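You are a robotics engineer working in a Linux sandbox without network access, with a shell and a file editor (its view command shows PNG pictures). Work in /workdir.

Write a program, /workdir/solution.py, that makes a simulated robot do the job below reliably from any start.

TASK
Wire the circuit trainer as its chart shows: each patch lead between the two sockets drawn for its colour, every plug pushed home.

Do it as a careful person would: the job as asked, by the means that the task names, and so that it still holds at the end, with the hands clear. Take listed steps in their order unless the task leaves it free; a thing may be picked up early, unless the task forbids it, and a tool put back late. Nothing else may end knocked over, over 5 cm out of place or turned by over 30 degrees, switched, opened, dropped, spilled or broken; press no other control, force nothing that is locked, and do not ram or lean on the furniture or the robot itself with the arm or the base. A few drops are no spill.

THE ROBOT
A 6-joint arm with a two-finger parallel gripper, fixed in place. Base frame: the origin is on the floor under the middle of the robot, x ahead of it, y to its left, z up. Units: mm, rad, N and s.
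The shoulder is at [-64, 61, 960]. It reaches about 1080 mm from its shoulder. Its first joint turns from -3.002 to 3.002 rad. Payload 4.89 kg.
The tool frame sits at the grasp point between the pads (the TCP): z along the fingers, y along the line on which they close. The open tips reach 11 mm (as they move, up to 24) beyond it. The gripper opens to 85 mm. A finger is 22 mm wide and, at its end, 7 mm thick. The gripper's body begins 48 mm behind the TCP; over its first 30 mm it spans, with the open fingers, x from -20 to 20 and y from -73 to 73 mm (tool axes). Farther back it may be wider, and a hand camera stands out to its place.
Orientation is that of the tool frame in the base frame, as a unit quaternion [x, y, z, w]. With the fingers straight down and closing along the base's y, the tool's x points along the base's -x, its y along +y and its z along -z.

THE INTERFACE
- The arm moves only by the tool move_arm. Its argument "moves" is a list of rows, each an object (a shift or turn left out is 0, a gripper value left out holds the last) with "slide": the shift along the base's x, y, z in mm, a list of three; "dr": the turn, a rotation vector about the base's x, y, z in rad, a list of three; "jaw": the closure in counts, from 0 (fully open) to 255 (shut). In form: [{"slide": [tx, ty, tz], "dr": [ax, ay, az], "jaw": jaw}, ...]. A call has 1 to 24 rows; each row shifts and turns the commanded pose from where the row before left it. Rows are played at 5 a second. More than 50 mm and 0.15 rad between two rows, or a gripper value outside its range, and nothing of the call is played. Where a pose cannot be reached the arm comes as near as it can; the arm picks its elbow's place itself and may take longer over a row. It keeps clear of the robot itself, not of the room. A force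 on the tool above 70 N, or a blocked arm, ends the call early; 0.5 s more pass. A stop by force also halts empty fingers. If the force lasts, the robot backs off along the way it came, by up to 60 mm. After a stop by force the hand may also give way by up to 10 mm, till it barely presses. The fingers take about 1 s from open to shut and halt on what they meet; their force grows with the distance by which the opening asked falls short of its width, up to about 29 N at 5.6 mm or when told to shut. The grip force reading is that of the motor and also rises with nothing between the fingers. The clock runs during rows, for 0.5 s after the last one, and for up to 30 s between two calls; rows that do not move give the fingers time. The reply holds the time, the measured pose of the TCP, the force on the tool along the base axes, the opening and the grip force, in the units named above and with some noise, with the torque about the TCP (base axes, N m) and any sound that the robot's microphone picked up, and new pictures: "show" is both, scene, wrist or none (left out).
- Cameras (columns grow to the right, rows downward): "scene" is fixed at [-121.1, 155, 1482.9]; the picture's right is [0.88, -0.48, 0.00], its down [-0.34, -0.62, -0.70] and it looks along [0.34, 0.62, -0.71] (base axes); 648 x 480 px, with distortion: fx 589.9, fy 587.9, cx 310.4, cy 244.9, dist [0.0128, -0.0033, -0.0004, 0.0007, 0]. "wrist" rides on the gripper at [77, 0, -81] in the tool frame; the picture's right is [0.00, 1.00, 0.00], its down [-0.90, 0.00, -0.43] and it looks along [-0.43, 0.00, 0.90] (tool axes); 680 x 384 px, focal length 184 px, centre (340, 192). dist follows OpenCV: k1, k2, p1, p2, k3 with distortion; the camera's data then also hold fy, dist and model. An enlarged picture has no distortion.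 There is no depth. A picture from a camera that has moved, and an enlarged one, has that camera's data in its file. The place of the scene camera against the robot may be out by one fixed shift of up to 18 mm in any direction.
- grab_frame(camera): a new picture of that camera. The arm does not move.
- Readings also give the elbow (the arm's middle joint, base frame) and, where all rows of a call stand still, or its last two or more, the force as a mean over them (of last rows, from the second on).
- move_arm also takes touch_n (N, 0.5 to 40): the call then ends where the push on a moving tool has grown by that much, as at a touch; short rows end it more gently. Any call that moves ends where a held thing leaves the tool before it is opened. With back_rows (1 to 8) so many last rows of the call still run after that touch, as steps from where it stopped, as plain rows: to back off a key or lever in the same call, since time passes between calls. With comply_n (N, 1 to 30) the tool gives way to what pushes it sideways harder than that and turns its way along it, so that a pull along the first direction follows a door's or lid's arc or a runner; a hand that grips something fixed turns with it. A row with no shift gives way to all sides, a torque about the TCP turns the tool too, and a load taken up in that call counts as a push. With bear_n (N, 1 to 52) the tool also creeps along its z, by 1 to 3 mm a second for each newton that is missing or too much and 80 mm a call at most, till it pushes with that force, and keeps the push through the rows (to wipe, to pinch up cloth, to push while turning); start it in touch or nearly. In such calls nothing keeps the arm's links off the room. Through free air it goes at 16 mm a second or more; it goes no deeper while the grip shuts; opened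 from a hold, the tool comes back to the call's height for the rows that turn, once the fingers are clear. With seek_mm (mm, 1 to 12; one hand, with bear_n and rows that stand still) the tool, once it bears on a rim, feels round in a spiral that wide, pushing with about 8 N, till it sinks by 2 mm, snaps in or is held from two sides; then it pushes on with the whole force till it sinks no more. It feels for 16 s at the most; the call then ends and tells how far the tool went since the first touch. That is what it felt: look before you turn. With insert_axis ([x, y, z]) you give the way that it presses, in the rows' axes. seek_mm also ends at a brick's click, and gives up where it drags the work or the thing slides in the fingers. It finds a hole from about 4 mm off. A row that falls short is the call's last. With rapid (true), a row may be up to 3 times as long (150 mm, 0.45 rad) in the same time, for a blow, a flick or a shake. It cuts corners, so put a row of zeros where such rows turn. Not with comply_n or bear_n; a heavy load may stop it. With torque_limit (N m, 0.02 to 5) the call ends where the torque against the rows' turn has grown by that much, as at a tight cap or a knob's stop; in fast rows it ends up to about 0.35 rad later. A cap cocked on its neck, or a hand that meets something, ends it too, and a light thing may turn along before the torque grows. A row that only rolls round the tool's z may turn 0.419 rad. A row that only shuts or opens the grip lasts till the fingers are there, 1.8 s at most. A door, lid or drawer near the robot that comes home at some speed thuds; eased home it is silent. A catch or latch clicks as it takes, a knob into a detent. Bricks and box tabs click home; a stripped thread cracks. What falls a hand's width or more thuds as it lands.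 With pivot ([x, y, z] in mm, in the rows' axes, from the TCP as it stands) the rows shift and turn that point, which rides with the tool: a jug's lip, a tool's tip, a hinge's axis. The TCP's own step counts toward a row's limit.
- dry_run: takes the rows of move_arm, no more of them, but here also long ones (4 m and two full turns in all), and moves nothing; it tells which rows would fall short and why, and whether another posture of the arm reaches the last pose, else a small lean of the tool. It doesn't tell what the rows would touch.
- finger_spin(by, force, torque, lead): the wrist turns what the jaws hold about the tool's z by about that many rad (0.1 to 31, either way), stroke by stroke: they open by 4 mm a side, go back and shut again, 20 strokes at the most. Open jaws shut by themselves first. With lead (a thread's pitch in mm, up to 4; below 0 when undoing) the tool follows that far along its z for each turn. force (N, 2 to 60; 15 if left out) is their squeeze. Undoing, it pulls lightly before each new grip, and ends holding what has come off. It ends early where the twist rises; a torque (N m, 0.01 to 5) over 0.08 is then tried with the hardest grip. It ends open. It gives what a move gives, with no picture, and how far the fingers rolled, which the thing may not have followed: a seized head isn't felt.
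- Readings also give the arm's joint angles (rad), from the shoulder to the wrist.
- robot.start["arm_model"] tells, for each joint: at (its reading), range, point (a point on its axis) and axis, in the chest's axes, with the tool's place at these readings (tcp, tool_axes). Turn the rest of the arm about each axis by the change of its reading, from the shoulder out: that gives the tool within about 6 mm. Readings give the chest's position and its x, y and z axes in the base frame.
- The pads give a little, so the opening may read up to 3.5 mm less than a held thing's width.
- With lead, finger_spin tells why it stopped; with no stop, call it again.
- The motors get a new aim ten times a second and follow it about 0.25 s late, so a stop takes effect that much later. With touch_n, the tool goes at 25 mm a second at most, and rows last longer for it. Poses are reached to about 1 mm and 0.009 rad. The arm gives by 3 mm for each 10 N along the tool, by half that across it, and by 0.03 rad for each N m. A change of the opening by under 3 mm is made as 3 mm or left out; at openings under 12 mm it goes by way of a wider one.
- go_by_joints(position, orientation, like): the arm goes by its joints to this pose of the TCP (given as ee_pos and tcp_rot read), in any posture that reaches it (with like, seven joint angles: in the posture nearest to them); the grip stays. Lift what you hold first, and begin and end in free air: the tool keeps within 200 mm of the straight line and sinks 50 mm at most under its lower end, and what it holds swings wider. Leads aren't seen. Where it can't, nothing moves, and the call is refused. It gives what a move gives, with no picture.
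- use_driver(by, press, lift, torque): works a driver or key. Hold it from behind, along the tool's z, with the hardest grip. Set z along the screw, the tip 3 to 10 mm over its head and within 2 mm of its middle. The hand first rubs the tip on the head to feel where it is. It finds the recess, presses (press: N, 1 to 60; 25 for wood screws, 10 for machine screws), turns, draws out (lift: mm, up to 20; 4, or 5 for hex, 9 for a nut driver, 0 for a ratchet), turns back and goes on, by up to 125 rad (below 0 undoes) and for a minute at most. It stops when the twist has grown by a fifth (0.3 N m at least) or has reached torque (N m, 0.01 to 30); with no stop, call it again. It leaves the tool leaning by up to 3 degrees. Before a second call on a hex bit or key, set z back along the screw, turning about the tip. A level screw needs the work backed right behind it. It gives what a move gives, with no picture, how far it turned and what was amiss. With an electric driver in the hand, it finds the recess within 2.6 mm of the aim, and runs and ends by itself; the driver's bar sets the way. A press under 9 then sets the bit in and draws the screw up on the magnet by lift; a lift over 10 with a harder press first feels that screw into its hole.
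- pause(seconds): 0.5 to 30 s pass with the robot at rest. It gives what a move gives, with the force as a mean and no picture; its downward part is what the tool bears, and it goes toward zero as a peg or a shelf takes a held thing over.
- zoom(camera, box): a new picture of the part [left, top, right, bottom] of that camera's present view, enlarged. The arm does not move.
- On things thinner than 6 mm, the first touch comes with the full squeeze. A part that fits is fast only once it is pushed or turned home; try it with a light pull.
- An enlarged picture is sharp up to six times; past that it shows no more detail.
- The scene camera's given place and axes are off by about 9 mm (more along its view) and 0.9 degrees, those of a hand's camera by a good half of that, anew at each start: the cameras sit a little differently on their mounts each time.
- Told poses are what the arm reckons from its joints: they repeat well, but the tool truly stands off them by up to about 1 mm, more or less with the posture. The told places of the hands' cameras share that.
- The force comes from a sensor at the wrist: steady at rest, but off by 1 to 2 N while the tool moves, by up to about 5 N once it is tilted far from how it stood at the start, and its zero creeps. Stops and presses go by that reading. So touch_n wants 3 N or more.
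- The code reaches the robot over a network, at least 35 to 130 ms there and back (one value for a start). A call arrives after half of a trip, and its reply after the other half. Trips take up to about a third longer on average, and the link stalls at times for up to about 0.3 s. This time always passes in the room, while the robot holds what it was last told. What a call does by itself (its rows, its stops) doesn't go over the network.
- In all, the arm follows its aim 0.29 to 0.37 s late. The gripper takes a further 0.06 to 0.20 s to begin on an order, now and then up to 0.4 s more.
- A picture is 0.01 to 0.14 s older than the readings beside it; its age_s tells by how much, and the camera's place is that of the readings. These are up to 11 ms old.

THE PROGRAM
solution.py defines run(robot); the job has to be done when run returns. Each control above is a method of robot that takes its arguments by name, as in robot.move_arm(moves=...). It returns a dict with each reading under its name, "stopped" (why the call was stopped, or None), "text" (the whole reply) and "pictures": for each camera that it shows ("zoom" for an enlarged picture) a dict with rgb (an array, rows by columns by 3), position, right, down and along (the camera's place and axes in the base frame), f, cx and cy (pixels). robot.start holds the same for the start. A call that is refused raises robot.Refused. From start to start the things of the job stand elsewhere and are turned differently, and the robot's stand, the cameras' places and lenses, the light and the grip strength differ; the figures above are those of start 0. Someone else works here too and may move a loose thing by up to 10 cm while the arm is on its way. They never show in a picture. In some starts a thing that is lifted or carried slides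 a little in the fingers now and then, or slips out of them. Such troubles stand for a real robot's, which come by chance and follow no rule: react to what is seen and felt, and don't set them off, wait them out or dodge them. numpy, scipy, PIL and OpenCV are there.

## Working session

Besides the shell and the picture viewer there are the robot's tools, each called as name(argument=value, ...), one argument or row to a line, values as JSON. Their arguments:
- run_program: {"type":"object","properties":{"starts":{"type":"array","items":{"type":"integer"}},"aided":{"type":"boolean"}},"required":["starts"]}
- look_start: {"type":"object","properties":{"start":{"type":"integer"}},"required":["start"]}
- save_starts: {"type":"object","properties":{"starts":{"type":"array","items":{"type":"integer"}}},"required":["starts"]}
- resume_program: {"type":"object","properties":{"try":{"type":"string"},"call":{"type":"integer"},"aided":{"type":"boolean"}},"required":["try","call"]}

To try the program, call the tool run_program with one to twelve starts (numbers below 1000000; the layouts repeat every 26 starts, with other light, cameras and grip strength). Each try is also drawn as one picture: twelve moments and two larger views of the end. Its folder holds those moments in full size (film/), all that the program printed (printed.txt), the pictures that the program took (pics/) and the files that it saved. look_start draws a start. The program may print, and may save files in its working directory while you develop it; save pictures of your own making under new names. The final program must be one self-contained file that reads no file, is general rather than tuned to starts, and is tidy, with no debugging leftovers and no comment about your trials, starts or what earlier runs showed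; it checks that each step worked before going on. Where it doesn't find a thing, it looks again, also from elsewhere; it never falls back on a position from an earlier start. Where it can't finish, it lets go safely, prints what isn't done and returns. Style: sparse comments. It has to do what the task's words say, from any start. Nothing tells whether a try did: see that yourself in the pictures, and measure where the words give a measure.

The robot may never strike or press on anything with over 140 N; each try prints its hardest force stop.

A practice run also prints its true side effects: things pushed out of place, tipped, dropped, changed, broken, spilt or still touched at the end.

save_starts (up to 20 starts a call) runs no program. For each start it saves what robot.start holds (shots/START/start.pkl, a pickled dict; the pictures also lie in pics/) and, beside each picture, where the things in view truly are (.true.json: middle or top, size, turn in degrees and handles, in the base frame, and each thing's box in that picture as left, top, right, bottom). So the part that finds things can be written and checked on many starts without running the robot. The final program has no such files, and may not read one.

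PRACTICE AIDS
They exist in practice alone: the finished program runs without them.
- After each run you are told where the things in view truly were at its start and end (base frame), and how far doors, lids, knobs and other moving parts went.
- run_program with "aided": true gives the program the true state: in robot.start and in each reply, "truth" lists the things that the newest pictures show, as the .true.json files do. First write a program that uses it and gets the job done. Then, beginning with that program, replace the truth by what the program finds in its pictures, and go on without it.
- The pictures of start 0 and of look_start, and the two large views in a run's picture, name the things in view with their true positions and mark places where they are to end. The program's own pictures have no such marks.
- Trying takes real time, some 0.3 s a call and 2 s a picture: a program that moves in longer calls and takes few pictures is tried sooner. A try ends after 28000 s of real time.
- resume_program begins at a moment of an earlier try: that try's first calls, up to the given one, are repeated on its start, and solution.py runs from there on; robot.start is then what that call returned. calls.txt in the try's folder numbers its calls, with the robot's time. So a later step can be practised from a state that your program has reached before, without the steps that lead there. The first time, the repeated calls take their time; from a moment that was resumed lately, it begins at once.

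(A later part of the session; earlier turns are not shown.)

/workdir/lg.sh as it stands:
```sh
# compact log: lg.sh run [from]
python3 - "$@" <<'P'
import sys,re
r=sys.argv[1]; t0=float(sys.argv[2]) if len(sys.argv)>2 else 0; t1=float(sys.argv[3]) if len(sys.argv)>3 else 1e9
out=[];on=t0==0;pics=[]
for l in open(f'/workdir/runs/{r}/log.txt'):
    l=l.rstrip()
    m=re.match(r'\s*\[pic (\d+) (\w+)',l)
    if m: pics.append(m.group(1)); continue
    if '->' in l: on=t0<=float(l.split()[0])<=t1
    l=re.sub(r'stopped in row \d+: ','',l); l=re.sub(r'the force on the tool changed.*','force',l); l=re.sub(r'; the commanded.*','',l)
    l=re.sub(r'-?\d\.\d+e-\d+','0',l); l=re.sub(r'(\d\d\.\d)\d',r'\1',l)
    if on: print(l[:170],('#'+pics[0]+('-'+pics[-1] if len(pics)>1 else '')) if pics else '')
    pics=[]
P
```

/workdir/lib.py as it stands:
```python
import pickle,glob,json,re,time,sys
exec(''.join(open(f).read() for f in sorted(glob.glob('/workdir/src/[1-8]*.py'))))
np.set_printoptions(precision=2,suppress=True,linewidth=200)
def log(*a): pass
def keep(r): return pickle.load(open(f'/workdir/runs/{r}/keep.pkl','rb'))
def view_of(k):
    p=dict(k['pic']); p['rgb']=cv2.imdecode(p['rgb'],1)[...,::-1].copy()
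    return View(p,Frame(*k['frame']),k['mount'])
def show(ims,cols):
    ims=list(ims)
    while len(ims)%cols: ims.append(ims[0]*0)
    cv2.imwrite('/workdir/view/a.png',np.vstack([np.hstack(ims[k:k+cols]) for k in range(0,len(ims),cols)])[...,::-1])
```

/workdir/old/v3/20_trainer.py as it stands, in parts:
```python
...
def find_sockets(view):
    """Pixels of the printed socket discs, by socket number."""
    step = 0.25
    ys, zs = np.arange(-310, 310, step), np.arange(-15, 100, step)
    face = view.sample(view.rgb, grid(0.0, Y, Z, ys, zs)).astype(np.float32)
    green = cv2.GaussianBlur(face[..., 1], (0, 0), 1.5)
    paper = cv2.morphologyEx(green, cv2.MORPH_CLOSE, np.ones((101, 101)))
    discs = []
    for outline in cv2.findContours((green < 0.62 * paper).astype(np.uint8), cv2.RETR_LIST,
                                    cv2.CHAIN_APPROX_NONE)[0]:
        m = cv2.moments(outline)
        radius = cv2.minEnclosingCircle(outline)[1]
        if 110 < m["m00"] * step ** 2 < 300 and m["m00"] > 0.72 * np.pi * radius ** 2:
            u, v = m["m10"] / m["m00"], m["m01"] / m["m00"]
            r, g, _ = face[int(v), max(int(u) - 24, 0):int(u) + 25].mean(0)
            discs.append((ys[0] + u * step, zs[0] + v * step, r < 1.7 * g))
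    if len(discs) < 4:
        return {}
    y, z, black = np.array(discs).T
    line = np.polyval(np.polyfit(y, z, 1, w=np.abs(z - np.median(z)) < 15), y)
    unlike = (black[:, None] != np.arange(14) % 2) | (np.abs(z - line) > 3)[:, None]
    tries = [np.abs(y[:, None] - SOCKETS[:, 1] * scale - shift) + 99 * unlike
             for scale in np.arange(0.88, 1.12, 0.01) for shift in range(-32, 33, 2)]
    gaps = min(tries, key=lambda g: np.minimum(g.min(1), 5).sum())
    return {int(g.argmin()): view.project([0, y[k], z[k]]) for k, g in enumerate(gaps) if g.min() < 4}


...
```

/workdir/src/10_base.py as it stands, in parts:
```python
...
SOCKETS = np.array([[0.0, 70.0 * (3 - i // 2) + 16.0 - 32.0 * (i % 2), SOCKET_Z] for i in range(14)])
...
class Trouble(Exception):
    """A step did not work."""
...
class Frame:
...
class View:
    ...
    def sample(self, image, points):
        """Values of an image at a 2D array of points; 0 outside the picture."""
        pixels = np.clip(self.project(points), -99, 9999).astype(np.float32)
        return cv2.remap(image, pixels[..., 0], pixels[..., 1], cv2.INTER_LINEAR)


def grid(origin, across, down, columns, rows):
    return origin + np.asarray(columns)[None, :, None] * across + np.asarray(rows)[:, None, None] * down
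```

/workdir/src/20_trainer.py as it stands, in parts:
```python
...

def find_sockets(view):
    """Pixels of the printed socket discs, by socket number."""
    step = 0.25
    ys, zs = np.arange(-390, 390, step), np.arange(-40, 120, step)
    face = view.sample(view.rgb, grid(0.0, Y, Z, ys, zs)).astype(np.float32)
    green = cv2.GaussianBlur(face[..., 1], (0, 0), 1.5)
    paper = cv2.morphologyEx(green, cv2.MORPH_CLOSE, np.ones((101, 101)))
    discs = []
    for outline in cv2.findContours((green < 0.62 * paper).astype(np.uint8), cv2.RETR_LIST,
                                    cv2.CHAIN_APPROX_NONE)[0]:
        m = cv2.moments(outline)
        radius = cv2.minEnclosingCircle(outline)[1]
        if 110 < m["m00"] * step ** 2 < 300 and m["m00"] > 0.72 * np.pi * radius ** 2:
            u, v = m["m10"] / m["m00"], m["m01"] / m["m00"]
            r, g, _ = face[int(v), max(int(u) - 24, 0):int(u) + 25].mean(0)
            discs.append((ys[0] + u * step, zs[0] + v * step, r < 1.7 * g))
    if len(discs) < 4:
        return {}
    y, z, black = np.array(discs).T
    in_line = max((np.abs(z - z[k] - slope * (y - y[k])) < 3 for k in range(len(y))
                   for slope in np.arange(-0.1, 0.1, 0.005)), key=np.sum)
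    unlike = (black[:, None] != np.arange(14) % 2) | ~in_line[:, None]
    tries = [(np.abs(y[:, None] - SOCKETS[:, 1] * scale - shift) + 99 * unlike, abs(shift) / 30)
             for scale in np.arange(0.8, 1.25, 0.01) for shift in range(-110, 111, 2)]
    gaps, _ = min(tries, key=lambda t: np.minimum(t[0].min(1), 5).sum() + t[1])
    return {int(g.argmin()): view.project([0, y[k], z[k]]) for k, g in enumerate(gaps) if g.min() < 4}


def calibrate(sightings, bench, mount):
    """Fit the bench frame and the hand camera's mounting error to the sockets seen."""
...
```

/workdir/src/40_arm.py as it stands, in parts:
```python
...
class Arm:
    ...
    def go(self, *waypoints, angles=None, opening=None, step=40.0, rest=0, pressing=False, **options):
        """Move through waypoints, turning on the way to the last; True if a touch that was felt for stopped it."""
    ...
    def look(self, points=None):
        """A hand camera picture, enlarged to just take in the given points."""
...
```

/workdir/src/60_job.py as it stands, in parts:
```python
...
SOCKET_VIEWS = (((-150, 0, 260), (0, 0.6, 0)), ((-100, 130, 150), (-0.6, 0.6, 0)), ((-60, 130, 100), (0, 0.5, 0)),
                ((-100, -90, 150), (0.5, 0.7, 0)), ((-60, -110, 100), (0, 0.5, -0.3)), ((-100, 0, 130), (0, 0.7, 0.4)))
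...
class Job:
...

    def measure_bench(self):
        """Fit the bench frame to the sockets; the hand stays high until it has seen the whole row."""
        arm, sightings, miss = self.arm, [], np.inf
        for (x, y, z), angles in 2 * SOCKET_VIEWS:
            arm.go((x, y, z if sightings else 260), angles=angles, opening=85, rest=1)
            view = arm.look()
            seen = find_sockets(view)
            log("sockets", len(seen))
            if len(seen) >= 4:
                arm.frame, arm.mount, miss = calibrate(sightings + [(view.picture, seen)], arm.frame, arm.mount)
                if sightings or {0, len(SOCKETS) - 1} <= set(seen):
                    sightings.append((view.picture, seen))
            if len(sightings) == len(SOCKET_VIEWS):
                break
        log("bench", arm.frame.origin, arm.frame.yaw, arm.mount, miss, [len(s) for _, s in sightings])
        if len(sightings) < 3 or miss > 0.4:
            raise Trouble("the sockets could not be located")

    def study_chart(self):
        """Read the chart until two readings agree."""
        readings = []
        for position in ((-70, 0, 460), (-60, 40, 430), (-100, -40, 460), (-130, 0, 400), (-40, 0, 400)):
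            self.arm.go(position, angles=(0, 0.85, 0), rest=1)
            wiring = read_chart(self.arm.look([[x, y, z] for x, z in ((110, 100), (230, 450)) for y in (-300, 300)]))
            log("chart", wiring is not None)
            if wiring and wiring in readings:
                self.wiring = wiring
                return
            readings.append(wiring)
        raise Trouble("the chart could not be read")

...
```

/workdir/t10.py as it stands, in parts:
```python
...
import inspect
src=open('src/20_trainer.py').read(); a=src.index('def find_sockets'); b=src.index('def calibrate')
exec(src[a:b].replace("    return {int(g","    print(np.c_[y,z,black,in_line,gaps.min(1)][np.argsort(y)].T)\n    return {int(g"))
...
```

run_program(
  starts=[49,50,39,47,33,40,44,38],
)

```text
start 49: the program ran to its end; ended at 1201 s after 680 calls; force stops 0; side effects: none; picture: runs/020_start49/film.png
truly, at the start (base frame, mm): red patch lead middle [324.0, -530.0, 742.0]; red patch plug middle [426.0, -558.0, 745.0], turned -114.0 degrees; red patch plug middle [410.0, -592.0, 745.0], turned -114.0 degrees; orange patch lead middle [497.0, -335.0, 742.0]; orange patch plug middle [589.0, -388.0, 745.0], turned -130.0 degrees; orange patch plug middle [565.0, -417.0, 745.0], turned -130.0 degrees; yellow patch lead middle [428.0, -439.0, 743.0]; yellow patch plug middle [534.0, -448.0, 745.0], turned -110.0 degrees; yellow patch plug middle [522.0, -489.0, 745.0], turned -104.0 degrees; green patch lead middle [736.0, -191.0, 742.0]; green patch plug middle [770.0, -292.0, 745.0], turned -171.0 degrees; green patch plug middle [733.0, -297.0, 745.0], turned -171.0 degrees; blue patch lead middle [192.0, -543.0, 742.0]; blue patch plug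 middle [297.0, -552.0, 745.0], turned -105.0 degrees; blue patch plug middle [287.0, -589.0, 745.0], turned -105.0 degrees; purple patch lead middle [415.0, -435.0, 745.0]
truly, at the end (base frame, mm): red patch lead middle [605.0, -332.0, 771.0]; red patch plug middle [623.0, -445.0, 780.0], turned -71.0 degrees; red patch plug middle [722.0, -346.0, 780.0], turned -135.0 degrees; orange patch lead middle [492.0, -435.0, 760.0]; orange patch plug middle [600.0, -467.0, 780.0], turned -135.0 degrees; orange patch plug middle [523.0, -543.0, 780.0], turned -135.0 degrees; yellow patch lead middle [398.0, -536.0, 768.0]; yellow patch plug middle [501.0, -566.0, 780.0], turned 45.0 degrees; yellow patch plug middle [425.0, -642.0, 780.0], turned -134.0 degrees; green patch lead middle [373.0, -560.0, 766.0]; green patch plug middle [402.0, -665.0, 780.0], turned -135.0 degrees; green patch plug middle [474.0, -593.0, 780.0], turned 65.0 degrees; blue patch lead middle [443.0, -495.0, 774.0]; blue patch plug middle [451.0, -616.0, 780.0], turned 45.0 degrees; blue patch plug middle [573.0, -494.0, 780.0], turned -135.0 degrees; purple patch lead middle [579.0, -389.0, 782.0]
 TROUBLE the fingers met something
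 TROUBLE the lead is caught
 TROUBLE the lead is caught
 TROUBLE the lead is caught
 TROUBLE the plug is not where it was
 TROUBLE the plug is not where it was
All leads are wired as the chart shows, and every plug is home.

start 50: the program ran to its end; ended at 884 s after 536 calls; force stops 0; side effects: none; picture: runs/020_start50/film.png
truly, at the start (base frame, mm): red patch lead middle [279.0, 687.0, 742.0]; red patch plug middle [231.0, 782.0, 745.0], turned 17.0 degrees; red patch plug middle [267.0, 793.0, 745.0], turned 17.0 degrees; orange patch lead middle [131.0, 589.0, 742.0]; orange patch plug middle [33.0, 627.0, 745.0], turned 58.0 degrees; orange patch plug middle [51.0, 661.0, 745.0], turned 58.0 degrees; yellow patch lead middle [163.0, 611.0, 744.0]; yellow patch plug middle [89.0, 687.0, 746.0], turned 35.0 degrees; yellow patch plug middle [120.0, 707.0, 745.0], turned 33.0 degrees; green patch lead middle [-144.0, 443.0, 742.0]; green patch plug middle [-204.0, 531.0, 745.0], turned 24.0 degrees; green patch plug middle [-169.0, 547.0, 745.0], turned 24.0 degrees; blue patch lead middle [303.0, 810.0, 742.0]; blue patch plug middle [235.0, 891.0, 745.0], turned 30.0 degrees; blue patch plug middle [268.0, 910.0, 745.0], turned 30.0 degrees; purple patch lead middle [203.0, 675.0, 742.0]
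truly, at the end (base frame, mm): red patch lead middle [-14.0, 575.0, 772.0]; red patch plug middle [-22.0, 692.0, 780.0], turned 45.0 degrees; red patch plug middle [-121.0, 593.0, 780.0], turned -20.0 degrees; orange patch lead middle [108.0, 690.0, 767.0]; orange patch plug middle [77.0, 791.0, 780.0], turned -141.0 degrees; orange patch plug middle [1.0, 715.0, 780.0], turned 45.0 degrees; yellow patch lead middle [211.0, 786.0, 758.0]; yellow patch plug middle [100.0, 814.0, 780.0], turned 45.0 degrees; yellow patch plug middle [176.0, 890.0, 780.0], turned 45.0 degrees; green patch lead middle [229.0, 807.0, 770.0]; green patch plug middle [199.0, 913.0, 780.0], turned 45.0 degrees; green patch plug middle [127.0, 840.0, 780.0], turned -117.0 degrees; blue patch lead middle [153.0, 742.0, 772.0]; blue patch plug middle [149.0, 863.0, 780.0], turned -140.0 degrees; blue patch plug middle [28.0, 741.0, 780.0], turned 45.0 degrees; purple patch lead middle [50.0, 640.0, 774.0]
All leads are wired as the chart shows, and every plug is home.

start 39: the program ran to its end; ended at 1018 s after 600 calls; force stops 0; side effects: none; picture: runs/020_start39/film.png
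truly, at the start (base frame, mm): red patch lead middle [267.0, 744.0, 742.0]; red patch plug middle [181.0, 806.0, 745.0], turned 44.0 degrees; red patch plug middle [208.0, 832.0, 745.0], turned 44.0 degrees; orange patch lead middle [157.0, 553.0, 742.0]; orange patch plug middle [61.0, 598.0, 745.0], turned 54.0 degrees; orange patch plug middle [83.0, 629.0, 745.0], turned 54.0 degrees; yellow patch lead middle [129.0, 640.0, 742.0]; yellow patch plug middle [44.0, 705.0, 745.0], turned 38.0 degrees; yellow patch plug middle [75.0, 728.0, 745.0], turned 38.0 degrees; green patch lead middle [50.0, 455.0, 742.0]; green patch plug middle [-52.0, 484.0, 745.0], turned 64.0 degrees; green patch plug middle [-35.0, 518.0, 745.0], turned 63.0 degrees; blue patch lead middle [375.0, 722.0, 742.0]; blue patch plug middle [292.0, 788.0, 745.0], turned 41.0 degrees; blue patch plug middle [320.0, 813.0, 745.0], turned 41.0 degrees; purple patch lead middle [222.0, 695.0, 742.0]
truly, at the end (base frame, mm): red patch lead middle [0.0, 577.0, 762.0]; red patch plug middle [-22.0, 692.0, 780.0], turned -135.0 degrees; red patch plug middle [-120.0, 593.0, 780.0], turned -178.0 degrees; orange patch lead middle [98.0, 682.0, 766.0]; orange patch plug middle [77.0, 791.0, 780.0], turned 45.0 degrees; orange patch plug middle [1.0, 715.0, 780.0], turned -143.0 degrees; yellow patch lead middle [210.0, 781.0, 770.0]; yellow patch plug middle [177.0, 890.0, 780.0], turned -95.0 degrees; yellow patch plug middle [100.0, 814.0, 780.0], turned -135.0 degrees; green patch lead middle [224.0, 805.0, 766.0]; green patch plug middle [199.0, 912.0, 780.0], turned 45.0 degrees; green patch plug middle [127.0, 840.0, 780.0], turned -138.0 degrees; blue patch lead middle [154.0, 738.0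, 761.0]; blue patch plug middle [28.0, 741.0, 780.0], turned 45.0 degrees; blue patch plug middle [150.0, 863.0, 780.0], turned 45.0 degrees; purple patch lead middle [56.0, 640.0, 759.0]
 TROUBLE the lead slipped out
All leads are wired as the chart shows, and every plug is home.

start 47: the program ran to its end; ended at 1082 s after 618 calls; force stops 0; side effects: none; picture: runs/020_start47/film.png
truly, at the start (base frame, mm): red patch lead middle [690.0, 401.0, 742.0]; red patch plug middle [698.0, 507.0, 745.0], turned -15.0 degrees; red patch plug middle [735.0, 497.0, 745.0], turned -15.0 degrees; orange patch lead middle [466.0, 344.0, 743.0]; orange patch plug middle [461.0, 449.0, 746.0], turned -7.0 degrees; orange patch plug middle [500.0, 444.0, 746.0], turned -7.0 degrees; yellow patch lead middle [530.0, 422.0, 742.0]; yellow patch plug middle [475.0, 511.0, 745.0], turned -6.0 degrees; yellow patch plug middle [513.0, 507.0, 745.0], turned -6.0 degrees; green patch lead middle [273.0, 391.0, 742.0]; green patch plug middle [285.0, 497.0, 745.0], turned -16.0 degrees; green patch plug middle [321.0, 486.0, 745.0], turned -16.0 degrees; blue patch lead middle [815.0, 447.0, 742.0]; blue patch plug middle [839.0, 550.0, 745.0], turned -23.0 degrees; blue patch plug middle [874.0, 535.0, 745.0], turned -23.0 degrees; purple patch lead middle [618.0, 405.0, 742.0]
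truly, at the end (base frame, mm): red patch lead middle [406.0, 456.0, 776.0]; red patch plug middle [334.0, 554.0, 780.0], turned -34.0 degrees; red patch plug middle [474.0, 554.0, 780.0], turned 0.0 degrees; orange patch lead middle [570.0, 461.0, 781.0]; orange patch plug middle [614.0, 554.0, 780.0], turned 150.0 degrees; orange patch plug middle [506.0, 554.0, 780.0], turned -179.0 degrees; yellow patch lead middle [723.0, 517.0, 756.0]; yellow patch plug middle [754.0, 554.0, 780.0], turned 0.0 degrees; yellow patch plug middle [646.0, 554.0, 780.0], turned 0.0 degrees; green patch lead middle [728.0, 455.0, 765.0]; green patch plug middle [786.0, 554.0, 780.0], turned 0.0 degrees; green patch plug middle [684.0, 554.0, 780.0], turned -180.0 degrees; blue patch lead middle [631.0, 463.0, 760.0]; blue patch plug middle [544.0, 554.0, 780.0], turned 0.0 degrees; blue patch plug middle [716.0, 554.0, 780.0], turned 0.0 degrees; purple patch lead middle [488.0, 462.0, 760.0]
All leads are wired as the chart shows, and every plug is home.

start 33: the program ran to its end; ended at 990 s after 556 calls; force stops 0; side effects: none; picture: runs/020_start33/film.png
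truly, at the start (base frame, mm): red patch lead middle [405.0, 668.0, 742.0]; red patch plug middle [368.0, 768.0, 745.0], turned 10.0 degrees; red patch plug middle [405.0, 774.0, 745.0], turned 10.0 degrees; orange patch lead middle [270.0, 548.0, 742.0]; orange patch plug middle [192.0, 620.0, 745.0], turned 37.0 degrees; orange patch plug middle [222.0, 643.0, 745.0], turned 37.0 degrees; yellow patch lead middle [291.0, 662.0, 744.0]; yellow patch plug middle [197.0, 715.0, 745.0], turned 49.0 degrees; yellow patch plug middle [225.0, 741.0, 745.0], turned 50.0 degrees; green patch lead middle [84.0, 409.0, 742.0]; green patch plug middle [10.0, 485.0, 745.0], turned 34.0 degrees; green patch plug middle [41.0, 507.0, 745.0], turned 34.0 degrees; blue patch lead middle [506.0, 828.0, 742.0]; blue patch plug middle [405.0, 858.0, 745.0], turned 63.0 degrees; blue patch plug middle [422.0, 892.0, 745.0], turned 63.0 degrees; purple patch lead middle [309.0, 664.0, 744.0]
truly, at the end (base frame, mm): red patch lead middle [138.0, 578.0, 774.0]; red patch plug middle [120.0, 692.0, 780.0], turned 148.0 degrees; red patch plug middle [21.0, 593.0, 780.0], turned 45.0 degrees; orange patch lead middle [243.0, 685.0, 767.0]; orange patch plug middle [219.0, 791.0, 780.0], turned 45.0 degrees; orange patch plug middle [143.0, 714.0, 780.0], turned -116.0 degrees; yellow patch lead middle [350.0, 796.0, 767.0]; yellow patch plug middle [318.0, 890.0, 780.0], turned 45.0 degrees; yellow patch plug middle [242.0, 814.0, 780.0], turned 76.0 degrees; green patch lead middle [370.0, 822.0, 771.0]; green patch plug middle [268.0, 840.0, 780.0], turned 45.0 degrees; green patch plug middle [340.0, 913.0, 780.0], turned -135.0 degrees; blue patch lead middle [293.0, 743.0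, 768.0]; blue patch plug middle [291.0, 863.0, 780.0], turned 114.0 degrees; blue patch plug middle [169.0, 741.0, 780.0], turned 45.0 degrees; purple patch lead middle [195.0, 646.0, 767.0]
All leads are wired as the chart shows, and every plug is home.

start 40: the program ran to its end; ended at 73 s after 63 calls; force stops 1, the hardest at 125 N; side effects: none; picture: runs/020_start40/film.png
truly, at the start (base frame, mm): red patch lead middle [310.0, 765.0, 742.0]; red patch plug middle [228.0, 833.0, 745.0], turned 40.0 degrees; red patch plug middle [257.0, 857.0, 745.0], turned 40.0 degrees; orange patch lead middle [126.0, 632.0, 742.0]; orange patch plug middle [38.0, 678.0, 745.0], turned 48.0 degrees; orange patch plug middle [53.0, 715.0, 745.0], turned 50.0 degrees; yellow patch lead middle [156.0, 648.0, 744.0]; yellow patch plug middle [90.0, 733.0, 746.0], turned 30.0 degrees; yellow patch plug middle [126.0, 749.0, 745.0], turned 28.0 degrees; green patch lead middle [-7.0, 526.0, 742.0]; green patch plug middle [-113.0, 536.0, 745.0], turned 74.0 degrees; green patch plug middle [-103.0, 573.0, 745.0], turned 74.0 degrees; blue patch lead middle [348.0, 862.0, 742.0]; blue patch plug middle [260.0, 920.0, 745.0], turned 47.0 degrees; blue patch plug middle [286.0, 948.0, 745.0], turned 47.0 degrees; purple patch lead middle [261.0, 646.0, 742.0]
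truly, at the end (base frame, mm): red patch lead middle [310.0, 765.0, 742.0]; red patch plug middle [228.0, 833.0, 745.0], turned 40.0 degrees; red patch plug middle [257.0, 857.0, 745.0], turned 40.0 degrees; orange patch lead middle [126.0, 632.0, 742.0]; orange patch plug middle [38.0, 678.0, 745.0], turned 48.0 degrees; orange patch plug middle [53.0, 715.0, 745.0], turned 50.0 degrees; yellow patch lead middle [156.0, 648.0, 744.0]; yellow patch plug middle [90.0, 733.0, 746.0], turned 30.0 degrees; yellow patch plug middle [126.0, 749.0, 745.0], turned 28.0 degrees; green patch lead middle [-7.0, 526.0, 742.0]; green patch plug middle [-113.0, 536.0, 745.0], turned 74.0 degrees; green patch plug middle [-103.0, 573.0, 745.0], turned 74.0 degrees; blue patch lead middle [348.0, 862.0, 742.0]; blue patch plug middle [260.0, 920.0, 745.0], turned 47.0 degrees; blue patch plug middle [286.0, 948.0, 745.0], turned 47.0 degrees; purple patch lead middle [261.0, 646.0, 742.0]
 TROUBLE stopped in row 6: the force on the tool passed its 
 TROUBLE the sockets could not be located
 TROUBLE the sockets could not be located
Nothing is wired: the sockets could not be located.

start 44: the program ran to its end; ended at 994 s after 575 calls; force stops 0; side effects: none; picture: runs/020_start44/film.png
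truly, at the start (base frame, mm): red patch lead middle [276.0, 756.0, 742.0]; red patch plug middle [180.0, 810.0, 745.0], turned 54.0 degrees; red patch plug middle [207.0, 831.0, 745.0], turned 54.0 degrees; orange patch lead middle [117.0, 538.0, 742.0]; orange patch plug middle [46.0, 615.0, 745.0], turned 33.0 degrees; orange patch plug middle [77.0, 637.0, 745.0], turned 34.0 degrees; yellow patch lead middle [81.0, 582.0, 745.0]; yellow patch plug middle [-14.0, 624.0, 745.0], turned 52.0 degrees; yellow patch plug middle [25.0, 682.0, 745.0], turned 36.0 degrees; green patch lead middle [-109.0, 418.0, 742.0]; green patch plug middle [-152.0, 515.0, 745.0], turned 14.0 degrees; green patch plug middle [-115.0, 524.0, 745.0], turned 14.0 degrees; blue patch lead middle [319.0, 826.0, 742.0]; blue patch plug middle [249.0, 894.0, 745.0], turned 30.0 degrees; blue patch plug middle [275.0, 930.0, 745.0], turned 26.0 degrees; purple patch lead middle [183.0, 671.0, 742.0]
truly, at the end (base frame, mm): red patch lead middle [-2.0, 573.0, 762.0]; red patch plug middle [-121.0, 593.0, 780.0], turned 45.0 degrees; red patch plug middle [-22.0, 692.0, 780.0], turned 45.0 degrees; orange patch lead middle [108.0, 687.0, 776.0]; orange patch plug middle [77.0, 791.0, 780.0], turned 89.0 degrees; orange patch plug middle [1.0, 715.0, 780.0], turned 45.0 degrees; yellow patch lead middle [214.0, 790.0, 771.0]; yellow patch plug middle [176.0, 890.0, 780.0], turned -135.0 degrees; yellow patch plug middle [100.0, 814.0, 780.0], turned 45.0 degrees; green patch lead middle [226.0, 807.0, 765.0]; green patch plug middle [199.0, 912.0, 780.0], turned 45.0 degrees; green patch plug middle [127.0, 840.0, 780.0], turned -121.0 degrees; blue patch lead middle [152.0, 745.0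, 775.0]; blue patch plug middle [150.0, 863.0, 780.0], turned -162.0 degrees; blue patch plug middle [28.0, 741.0, 780.0], turned 45.0 degrees; purple patch lead middle [55.0, 637.0, 764.0]
All leads are wired as the chart shows, and every plug is home.

start 38: the program ran to its end; ended at 69 s after 62 calls; force stops 1, the hardest at 70 N; side effects: none; picture: runs/020_start38/film.png
truly, at the start (base frame, mm): red patch lead middle [334.0, 740.0, 742.0]; red patch plug middle [244.0, 798.0, 745.0], turned 47.0 degrees; red patch plug middle [270.0, 826.0, 745.0], turned 47.0 degrees; orange patch lead middle [173.0, 584.0, 742.0]; orange patch plug middle [91.0, 650.0, 745.0], turned 41.0 degrees; orange patch plug middle [120.0, 675.0, 745.0], turned 41.0 degrees; yellow patch lead middle [266.0, 621.0, 742.0]; yellow patch plug middle [174.0, 674.0, 745.0], turned 50.0 degrees; yellow patch plug middle [199.0, 703.0, 745.0], turned 50.0 degrees; green patch lead middle [16.0, 455.0, 742.0]; green patch plug middle [-62.0, 528.0, 745.0], turned 36.0 degrees; green patch plug middle [-31.0, 550.0, 745.0], turned 36.0 degrees; blue patch lead middle [430.0, 711.0, 742.0]; blue patch plug middle [366.0, 795.0, 745.0], turned 28.0 degrees; blue patch plug middle [399.0, 812.0, 745.0], turned 28.0 degrees; purple patch lead middle [251.0, 698.0, 742.0]
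truly, at the end (base frame, mm): red patch lead middle [334.0, 740.0, 742.0]; red patch plug middle [244.0, 798.0, 745.0], turned 47.0 degrees; red patch plug middle [270.0, 826.0, 745.0], turned 47.0 degrees; orange patch lead middle [173.0, 584.0, 742.0]; orange patch plug middle [91.0, 650.0, 745.0], turned 41.0 degrees; orange patch plug middle [120.0, 675.0, 745.0], turned 41.0 degrees; yellow patch lead middle [266.0, 621.0, 742.0]; yellow patch plug middle [174.0, 674.0, 745.0], turned 50.0 degrees; yellow patch plug middle [199.0, 703.0, 745.0], turned 50.0 degrees; green patch lead middle [16.0, 455.0, 742.0]; green patch plug middle [-62.0, 528.0, 745.0], turned 36.0 degrees; green patch plug middle [-31.0, 550.0, 745.0], turned 36.0 degrees; blue patch lead middle [430.0, 711.0, 742.0]; blue patch plug middle [366.0, 795.0, 745.0], turned 28.0 degrees; blue patch plug middle [399.0, 812.0, 745.0], turned 28.0 degrees; purple patch lead middle [251.0, 698.0, 742.0]
 TROUBLE stopped in row 6: the force on the tool passed its 
 TROUBLE the sockets could not be located
 TROUBLE the sockets could not be located
Nothing is wired: the sockets could not be located.
```

```bash
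cd /workdir; for r in 40 38; do grep -v "pic " runs/020_start$r/log.txt | cut -c1-200 | head -12 | paste -sd'|'; done; python3 - <<'E'
from lib import *
L=[]
for r in ('020_start40','020_start38'):
  K=keep(r)
  for k in K[:3]:
    v=view_of(k); s=find_sockets(v); print(k['frame'],k['mount'],k['position'],sorted(s))
    im=v.sample(v.rgb,grid(0.,-Y,-Z,np.arange(-390,390,.6),np.arange(-120,40,.6))).copy()
    for p in SOCKETS: cv2.circle(im,(int((390-p[1])/.6),int((120-p[2])/.6)),3,(0,255,0),-1)
    L.append(im)
show([L[0],L[1],L[3],L[4]],1)
E
```

```text
trainer scene 0.97|sockets 14|sockets 11| STOP stopped in row 6: the force on the tool passed its limit at 125 N (the readings are from after the stop); the commanded pose is now the measured one| TROUBLE stopped in row 6: the force on the tool passed its limit at 125 N (the readings are from after the stop); the commanded pose is now the measured one|trainer scene 0.89|sockets 0|sockets 0|sockets 0|sockets 0|sockets 0|sockets 0
trainer scene 0.98|sockets 14|sockets 10| STOP stopped in row 6: the force on the tool passed its limit at 70 N (the readings are from after the stop); the commanded pose is now the measured one| TROUBLE stopped in row 6: the force on the tool passed its limit at 70 N (the readings are from after the stop); the commanded pose is now the measured one|trainer scene 0.85|sockets 0|sockets 0|sockets 0|sockets 0|sockets 0|sockets 0
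(array([ 68.98, 781.85, 740.  ]), np.float64(2.3384073464102118)) [0. 0. 0. 0. 0. 0.] [-149.68   -1.08  258.9 ] [0, 1, 2, 3, 4, 5, 6, 7, 8, 9, 10, 11, 12, 13]
(array([ 78.53, 785.37, 740.71]), np.float64(2.3510412692016205)) [ 0.  0. -0. -0. -0. -0.] [-100.76  130.16  150.69] [2, 3, 4, 5, 6, 7, 8, 9, 10, 11, 13]
(array([ 65.73, 783.52, 740.  ]), np.float64(2.3384073464102118)) [ 37.54   2.79 138.63  -0.01   0.    -0.  ] [-151.41    0.1   259.8 ] []
(array([122.51, 742.76, 740.  ]), np.float64(2.3384073464102118)) [0. 0. 0. 0. 0. 0.] [-150.27    1.06  260.4 ] [0, 1, 2, 3, 4, 5, 6, 7, 8, 9, 10, 11, 12, 13]
(array([112.68, 757.49, 744.6 ]), np.float64(2.3589894743896846)) [ 0. -0. -0.  0.  0.  0.] [-100.61  129.95  150.3 ] [2, 3, 4, 5, 6, 7, 8, 9, 10, 11]
(array([125.87, 745.79, 740.  ]), np.float64(2.3384073464102118)) [ 42.3    2.84 138.11   0.     0.    -0.  ] [-151.42   -0.53  260.2 ] []
```

View /workdir/view/a.png

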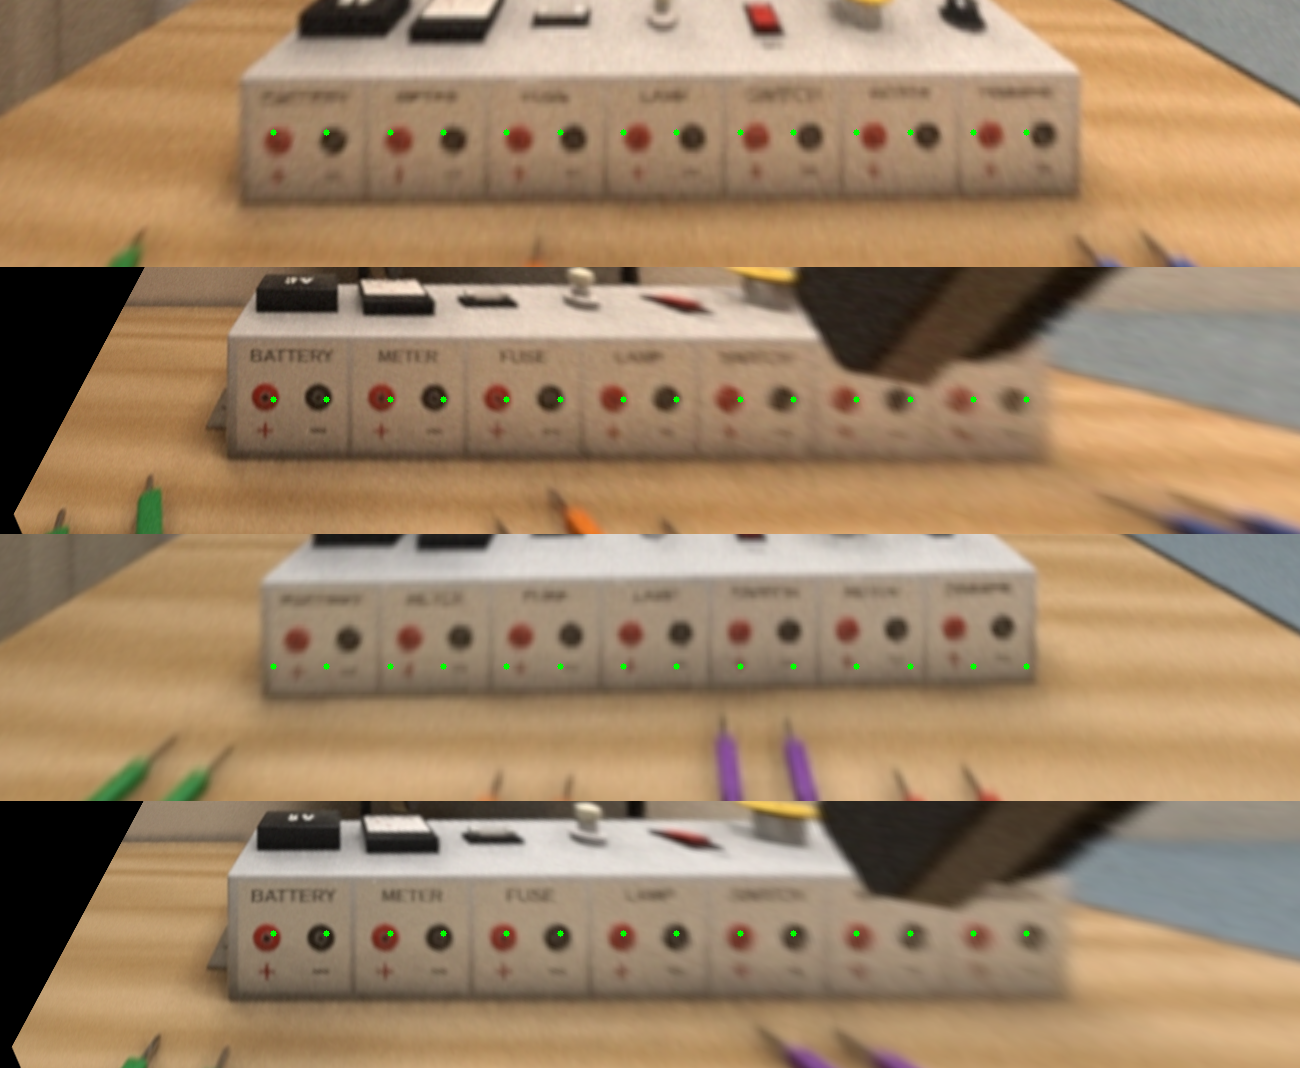

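```bash
cd /workdir && python3 - <<'E'
def edit(p,*pairs):
    s=open(p).read()
    for a,b in pairs:
        assert s.count(a)==1,(a,s.count(a))
        s=s.replace(a,b)
    open(p,'w').write(s)
edit('src/20_trainer.py',
('''def find_sockets(view):
    """Pixels of the printed socket discs, by socket number."""''','''def find_sockets(view, slack):
    """Pixels of the printed socket discs by socket number, the view's frame being right within slack."""'''),
('''    tries = [(np.abs(y[:, None] - SOCKETS[:, 1] * scale - shift) + 99 * unlike, abs(shift) / 30)
             for scale in np.arange(0.8, 1.25, 0.01) for shift in range(-110, 111, 2)]
    gaps, _ = min(tries, key=lambda t: np.minimum(t[0].min(1), 5).sum() + t[1])
''','''    tries = [np.abs(y[:, None] - SOCKETS[:, 1] * scale - shift) + 99 * unlike
             for scale in np.arange(1 - slack / 400, 1 + slack / 400, 0.01) for shift in range(-slack, slack + 1, 2)]
    gaps = min(tries, key=lambda g: np.minimum(g.min(1), 5).sum())
'''))
s=open('src/60_job.py').read()
a=s.index("    def measure_bench(self):"); b=s.index("    def study_chart(self):")
s=s[:a]+'''    def measure_bench(self):
        """Fit the bench frame to the sockets; the hand stays high until it has seen the whole row."""
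        arm, sightings = self.arm, []
        for (x, y, z), angles in 2 * SOCKET_VIEWS:
            arm.go((x, y, max(z, 150) if sightings else 260), angles=angles, opening=85, rest=1)
            if sightings and z < 150 and arm.go((x, y, z), touch_n=10, rest=1):
                raise Trouble("the hand met something")
            view = arm.look()
            seen = find_sockets(view, 24 if sightings else 100)
            log("sockets", len(seen))
            if len(seen) >= 4:
                frame, mount, miss = calibrate(sightings + [(view.picture, seen)], arm.frame, arm.mount)
                log("bench", frame.origin, frame.yaw, mount, miss)
                if miss < 0.4 and np.linalg.norm(mount[:3]) < 30:
                    arm.frame, arm.mount = frame, mount
                    if sightings or {0, len(SOCKETS) - 1} <= set(seen):
                        sightings.append((view.picture, seen))
            if len(sightings) == len(SOCKET_VIEWS):
                return
        if len(sightings) < 4:
            raise Trouble("the sockets could not be located")

'''+s[b:]
open('src/60_job.py','w').write(s)
E
cat > t9.py <<'E'
from lib import *
rng=np.random.default_rng(0)
for r in sorted(glob.glob('runs/01[247]_*')+glob.glob('runs/020_*')):
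    r=r[5:]
    if r=='017_start47': continue
    K=[k for k in keep(r) if k['who'] in('measure_bench','find_bench')][:6]
    if r[-2:] in('40','38'): K=K[:2]
    frame,mount,S,o=Frame(*K[0]['frame']),np.zeros(6),[],[]
    for k in K:
        kk=dict(k); kk['frame']=(frame.origin,frame.yaw); kk['mount']=mount; v=view_of(kk)
        seen=find_sockets(v,24 if S else 100)
        f,m,miss=calibrate(S+[(v.picture,seen)],frame,mount)
        o.append(f"{len(seen)}/{np.linalg.norm(f.origin-frame.origin):.0f}/{miss:.2f}")
        frame,mount=f,m; S.append((v.picture,seen))
    print(r,*o,mount[:3].round(1),frame.origin[2].round(1))
E
python3 t9.py; for r in 49 39 47; do echo == $r;  sh lg.sh 020_start$r | grep -E "\->|!|TROUBLE|STOP|lay down|blocked" | cut -c1-130; done
```

```text
012_start1 14/15/0.03 11/7/0.03 13/1/0.02 13/4/0.04 10/1/0.05 14/0/0.06 [0.7 5.7 4.2] 740.3
012_start2 14/14/0.02 12/3/0.03 13/3/0.04 13/3/0.05 10/4/0.06 14/0/0.07 [-1.2  0.3 -1.9] 740.0
012_start23 13/32/0.02 13/4/0.02 13/1/0.03 14/2/0.03 10/2/0.05 14/0/0.06 [ 2.2 -1.2 -2.6] 740.2
012_start4 14/26/0.02 12/4/0.03 13/1/0.03 13/2/0.04 10/1/0.04 14/1/0.07 [-0.5  1.4 -0.5] 740.0
012_start5 14/25/0.03 14/2/0.02 13/3/0.04 14/2/0.04 10/1/0.08 14/0/0.09 [ 1.8 -0.3 -0.7] 740.4
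014_start1 14/15/0.03 11/6/0.04 13/1/0.04 13/3/0.03 10/1/0.04 14/0/0.04 [0.6 5.5 4.1] 740.4
014_start5 14/25/0.03 14/2/0.03 13/4/0.04 14/3/0.04 10/1/0.08 14/0/0.08 [ 1.7 -0.2 -0.7] 740.5
017_start26 14/25/0.02 14/9/0.05 13/4/0.04 14/2/0.04 10/2/0.05 14/0/0.07 [-8.  -1.3  4.6] 739.9
017_start28 14/33/0.03 11/3/0.03 13/2/0.04 13/1/0.05 9/2/0.05 14/1/0.05 [-5.2  3.6  2. ] 739.8
017_start33 13/16/0.03 13/6/0.03 13/2/0.03 14/0/0.03 11/0/0.04 14/0/0.04 [-0.2 -0.2 -7.4] 739.7
017_start36 14/19/0.03 13/7/0.04 13/1/0.03 13/0/0.06 10/1/0.06 14/1/0.10 [-4.  -0.2  7.1] 740.3
017_start39 14/13/0.02 10/4/0.03 13/2/0.03 12/3/0.04 10/2/0.05 14/0/0.06 [0.4 3.4 2.4] 740.6
017_start49 14/31/0.02 14/6/0.03 13/2/0.02 14/5/0.03 10/0/0.03 14/0/0.03 [-5.7 -5.8  4.5] 739.6
017_start50 14/52/0.02 14/14/0.02 14/2/0.03 13/1/0.05 7/1/0.06 14/1/0.05 [ 0.8  1.9 13.1] 738.8
020_start33 14/16/0.02 13/7/0.03 13/3/0.03 13/0/0.04 10/1/0.05 14/0/0.06 [-0.2 -0.  -7.5] 740.0
020_start38 14/18/0.02 10/8/0.04 [4.7 1.9 4.5] 743.1
020_start39 14/12/0.03 10/4/0.03 13/1/0.03 13/3/0.04 10/2/0.05 14/0/0.06 [0.4 3.5 2.6] 740.5
020_start40 14/10/0.04 11/10/0.04 [1.7 2.4 7.8] 740.6
020_start44 14/24/0.02 13/6/0.04 13/1/0.03 14/0/0.03 10/2/0.03 14/0/0.05 [ 1.4  1.6 -4. ] 739.9
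020_start47 14/22/0.02 12/3/0.04 11/1/0.03 14/7/0.05 10/1/0.06 14/0/0.06 [ 0.9  3.2 -7.3] 739.1
020_start49 14/31/0.02 14/6/0.02 13/3/0.03 14/4/0.03 10/0/0.04 14/0/0.04 [-5.7 -5.9  4.6] 739.4
020_start50 14/52/0.03 13/14/0.03 12/2/0.03 14/2/0.04 10/1/0.04 14/0/0.05 [ 0.6  1.8 13.1] 738.9
== 49
23.7 orange -> 8 [-72. 64. 5.5] 0.08 0.96 
89.5 orange -> 5 [-184. 64. 5.5] 1.30 0.94 
139.4 black -> 1 [-158. 164. 5.5] -0.34 0.88 
206.9 black -> 3 [-184. 80. 5.5] -1.39 0.71 
257.4 red -> 0 [ -58. -172. 5.5] 0.34 0.99 
325.9 red -> 4 [-184. 126. 5.5] -1.74 0.99 
377.2 green -> 13 [-16. 306. 5.5] -0.61 0.97 
449.9 green -> 10 [-222. -116. 5.5] 2.00 0.98 
502.4 blue -> 6 [-148. -258. 5.5] 0.52 0.99 
570.7 blue -> 11 [-208. -98. 5.5] -1.65 0.99 
 plug [-208. -95.5 6.5] -1.65 0.05 0.88 grip [15.1 98.0 18.8] [-1.86 0. 0. ] 15 2.35 0.02 cable! #109-111
 laying down! 
 lay down at -194.0 -147.4 -1.5 from [-172.8 2.57 130. ] [-13. 16. 40.5] 
 caught! [-201. -48.1 28.0] [-0.28 0.57 1.4 ] force 
610.3 blue -> 11 [-208. -148. 5.5] -1.74 0.98 
660.9 purple -> 7 [-68. -94. 5.5] -0.17 0.99 
 plug [-69.7 -94. 6.25] -0.23 0.01 0.88 grip [-142.0 32.3 18.2] [-0.64 0. 0. ] 15 5.47 0.21 cable! #126-128
 touched at! [0.15 0.51 3.06] [-0.71 0.57 2.6 ] 
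 TROUBLE the fingers met something 
682.1 purple -> 7 [-70. -94. 5.5] -0.26 0.99 
749.1 purple -> 2 [-168. 116. 5.5] 1.22 0.98 
 plug [-168.7 113.5 6.25] 1.25 0.0 0.84 grip [-22.7 -72.3 18.2] [1.36 0. 0. ] 15 1.92 0.00 cable! #143-145
 laying down! 
 lay down at -194.0 -33.1 -1.5 from [-187.4 -33.1 130. ] [-13. -16. 40.5] 
793.7 purple -> 2 [-136. -16. 5.5] -2.00 0.99 
 plug [-137. -15.5 13. ] -2.00 0.2 0.79 grip [-3.82 96.0 11.5 ] [0.19 0. 0. ] 15 2.26 0.00 cable! #149-151
 caught! [-183.2 70.3 75.3] [ 3.82 -1.98 -0.2 ] force 
 TROUBLE the lead is caught 
824.6 purple -> 2 [-130. -26. 5.5] -1.83 0.99 
 plug [-131. -22. 10.7] -1.85 0.20 0.79 grip [ 1.78 98.6 19.0] [-0.46 0. 0. ] 15 2.09 0.00 cable! #155-157
 caught! [-188.6 105.0 80.6] [ 2.69 -1.84 -0.3 ] force 
 TROUBLE the lead is caught 
856.9 purple -> 2 [-124. -2. 5.5] -0.95 0.95 
 plug [-125.7 1.5 7.5 ] -0.94 0.08 0.84 grip [-40.0 75.5 33.9] [-1.25 0. 0. ] 15 2.01 0.00 cable! #161-163
 caught! [-185.4 138.3 91.1] [ 2.41 -2.83 -0.5 ] force 
 TROUBLE the lead is caught 
890.3 purple -> 2 [-186. 86. 5.5] 1.22 0.99 
942.2 yellow -> 9 [-176. -90. 5.5] -2.61 0.59 
 TROUBLE the plug is not where it was #178-180
955.9 yellow -> 9 [-178. -92. 5.5] -2.61 0.63 
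 TROUBLE the plug is not where it was #183-185
970.1 yellow -> 9 [-52. -36. 5.5] 0.34 0.79 
 plug [-52.5 -34. 5.5] 0.43 0 0.71 grip [-138.0 -61.1 21.1] [0.44 0.3 0. ] 15 7.41 0.18 cable! #188-190
 laying down! 
 lay down at -208.0 -163.9 -1.5 from [-248. -163.9 130. ] [-58. -28. 5.5] 
1015.6 yellow -> 9 [-168. -42. 5.5] 0.43 0.93 
 plug [-167. -40.5 6.75] 0.43 0.0 0.85 grip [-58.4 -25.9 18. ] [0.34 0. 0. ] 15 1.75 0.00 cable! #194-196
 laying down! 
 lay down at -250.0 -87.5 -1.12 from [-248. -87.5 130. ] [-140. -78. 5.5] 
1054.8 yellow -> 9 [-258. -90. 5.5] -1.04 0.98 
1123.9 yellow -> 12 [-188. -182. 5.5] -1.83 0.99 
== 39
24.2 orange -> 8 [-138. 94. 5.5] 0.17 0.93 
89.4 orange -> 5 [-190. 56. 5.5] 1.74 0.91 
139.9 purple -> 7 [-76. -80. 5.5] 0.26 0.99 
 seated 4.75 ! #40
219.3 purple -> 2 [-192. 94. 5.5] 1.48 0.97 
270.7 blue -> 11 [-170. -240. 5.5] 0 0.97 
337.8 blue -> 6 [-212. -24. 5.5] 1.74 0.85 
 seated 5.25 ! #75
401.4 green -> 13 [-138. 252. 5.5] 0.34 0.99 
 seated 5.0 ! #88
483.6 green -> 10 [-210. -102. 5.5] 1.83 0.96 
533.1 black -> 3 [-150. 174. 5.5] 0 0.89 
598.9 black -> 1 [-180. 228. 5.5] 1.74 0.77 
 seated 4.75 ! #123
661.6 red -> 0 [ -76. -176. 5.5] 0 0.96 
 plug [ -76.7 -175.2 6. ] -0.02 0.0 0.72 grip [-122.9 -3.45 18.5 ] [-0.03 0. 0. ] 15 2.53 0.02 cable! #128-130
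 laying down! 
 lay down at -236.0 -175.5 -1.5 from [-248. -175.6 130. ] [ -80. -136. 5.5] 
703.8 red -> 0 [-216. -174. 5.5] -1.48 0.93 
772.2 red -> 4 [-198. 98. 5.5] -1.65 0.89 
821.5 yellow -> 12 [-50. 32. 5.5] -0.08 0.95 
 plug [-50.5 31.2 5.75] -0.12 0.0 0.74 grip [-123. 9.38 18.7] [-0.02 0. 0. ] 15 2.26 0.00 cable! #156-158
 laying down! 
 lay down at -222.0 73.6 1.5 from [-248. 43.6 130. ] [-72. 36. 5.5] 
 STOP the held thing left the tool 
 TROUBLE the lead slipped out 
863.0 yellow -> 12 [-196. 64. 5.5] 1.30 0.96 
930.2 yellow -> 9 [-194. -56. 5.5] 1.57 0.93 
 seated 6.0 ! #181
== 47
24.1 yellow -> 9 [-60. 48. 5.5] -0.08 0.99 
90.5 yellow -> 12 [-212. -230. 5.5] 2.87 0.98 
146.6 black -> 1 [-96. 146. 5.5] 0.43 0.89 
 blocked [-12.3 -0.28 1.26] [-0.3 -0. 0.4] 
214.2 black -> 3 [-188. 30. 5.5] -1.48 0.77 
264.4 purple -> 2 [-64. -16. 5.5] 0.26 0.99 
 blocked [-15.7 0.51 1.13] [-0.8 0.5 0.1] 
 blocked [-15.8 0.41 0.83] [-1.3 0.4 -0.4] 
 missed! [-15.8 0.41 0.83] [-1.3 0.4 -0.4] 
 STOP it sank and bears again, or is held from two sides 
335.8 purple -> 7 [-182. 32. 5.5] -1.39 0.99 
384.7 blue -> 11 [ -32. -312. 5.5] -0.43 0.99 
451.0 blue -> 6 [-176. -28. 5.5] 1.30 0.90 
498.9 green -> 13 [-70. 278. 5.5] -0.26 0.99 
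567.5 green -> 10 [-198. -84. 5.5] 1.74 0.95 
 again! 15.1 
 laying down! 
 lay down at -208.0 -39.6 1.5 from [-177.0 -84.6 130. ] [ -13. -226. 40.5] 
608.6 green -> 10 [-204. -42. 5.5] 1.74 0.98 
657.9 red -> 0 [ -70. -174. 5.5] -0.26 0.99 
 plug [ -70. -173. 5.5] -0.26 0.0 0.84 grip [-120.4 24.9 19. ] [-0.26 0. 0. ] 15 3.28 0.07 cable! #126-128
 laying down! 
 lay down at -236.0 -100.9 1.5 from [-248. -115.9 130. ] [ -70. -174. 5.5] 
698.7 red -> 0 [-184. -114. 5.5] 1.39 0.98 
 plug [-183.2 -113.5 6. ] 1.33 0.0 0.89 grip [-11.7 -86.7 18.5 ] [1.53 0. 0. ] 15 2.00 0.00 cable! #132-134
 laying down! 
 lay down at -166.0 -230.2 -1.12 from [-175.0 -200.2 130. ] [-164. -130. 5.5] 
737.5 red -> 0 [-146. -220. 5.5] -0.87 0.68 
 plug [-146.7 -215.5 6. ] -0.84 0.0 0.81 grip [-42.7 46.6 23.9] [-0.75 0. 0. ] 15 1.74 0.00 cable! #138-140
 laying down! 
 lay down at -222.0 -125.3 1.12 from [-216.4 -125.3 130. ] [ -94. -152. 5.5] 
776.7 red -> 0 [-216. -124. 5.5] 1.13 0.96 
843.6 red -> 4 [-184. 78. 5.5] -1.22 0.93 
 blocked [-12.8 -0.19 1.49] [ 0. -0.8 2.4] 
 blocked [-11.7 -0.39 1.39] [-0.6 -0.3 2.9] 
 missed! [-11.7 -0.39 1.39] [-0.6 -0.3 2.9] 
 STOP it sank and bears again, or is held from two sides 
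895.7 orange -> 5 [-130. 62. 5.5] -0.95 0.82 
 plug [-131. 62. 8.] -0.95 0.17 0.77 grip [-51.3 98.0 17.2 ] [-1.26 0. 0. ] 15 2.12 0.00 cable! #166-168
 laying down! 
 lay down at -194.0 266.6 1.12 from [-196.5 266.6 130. ] [-130. 86. 5.5] 
939.8 orange -> 5 [-186. 220. 5.5] -0.26 0.99 
1007.4 orange -> 8 [-196. -106. 5.5] -2.00 0.99 
```

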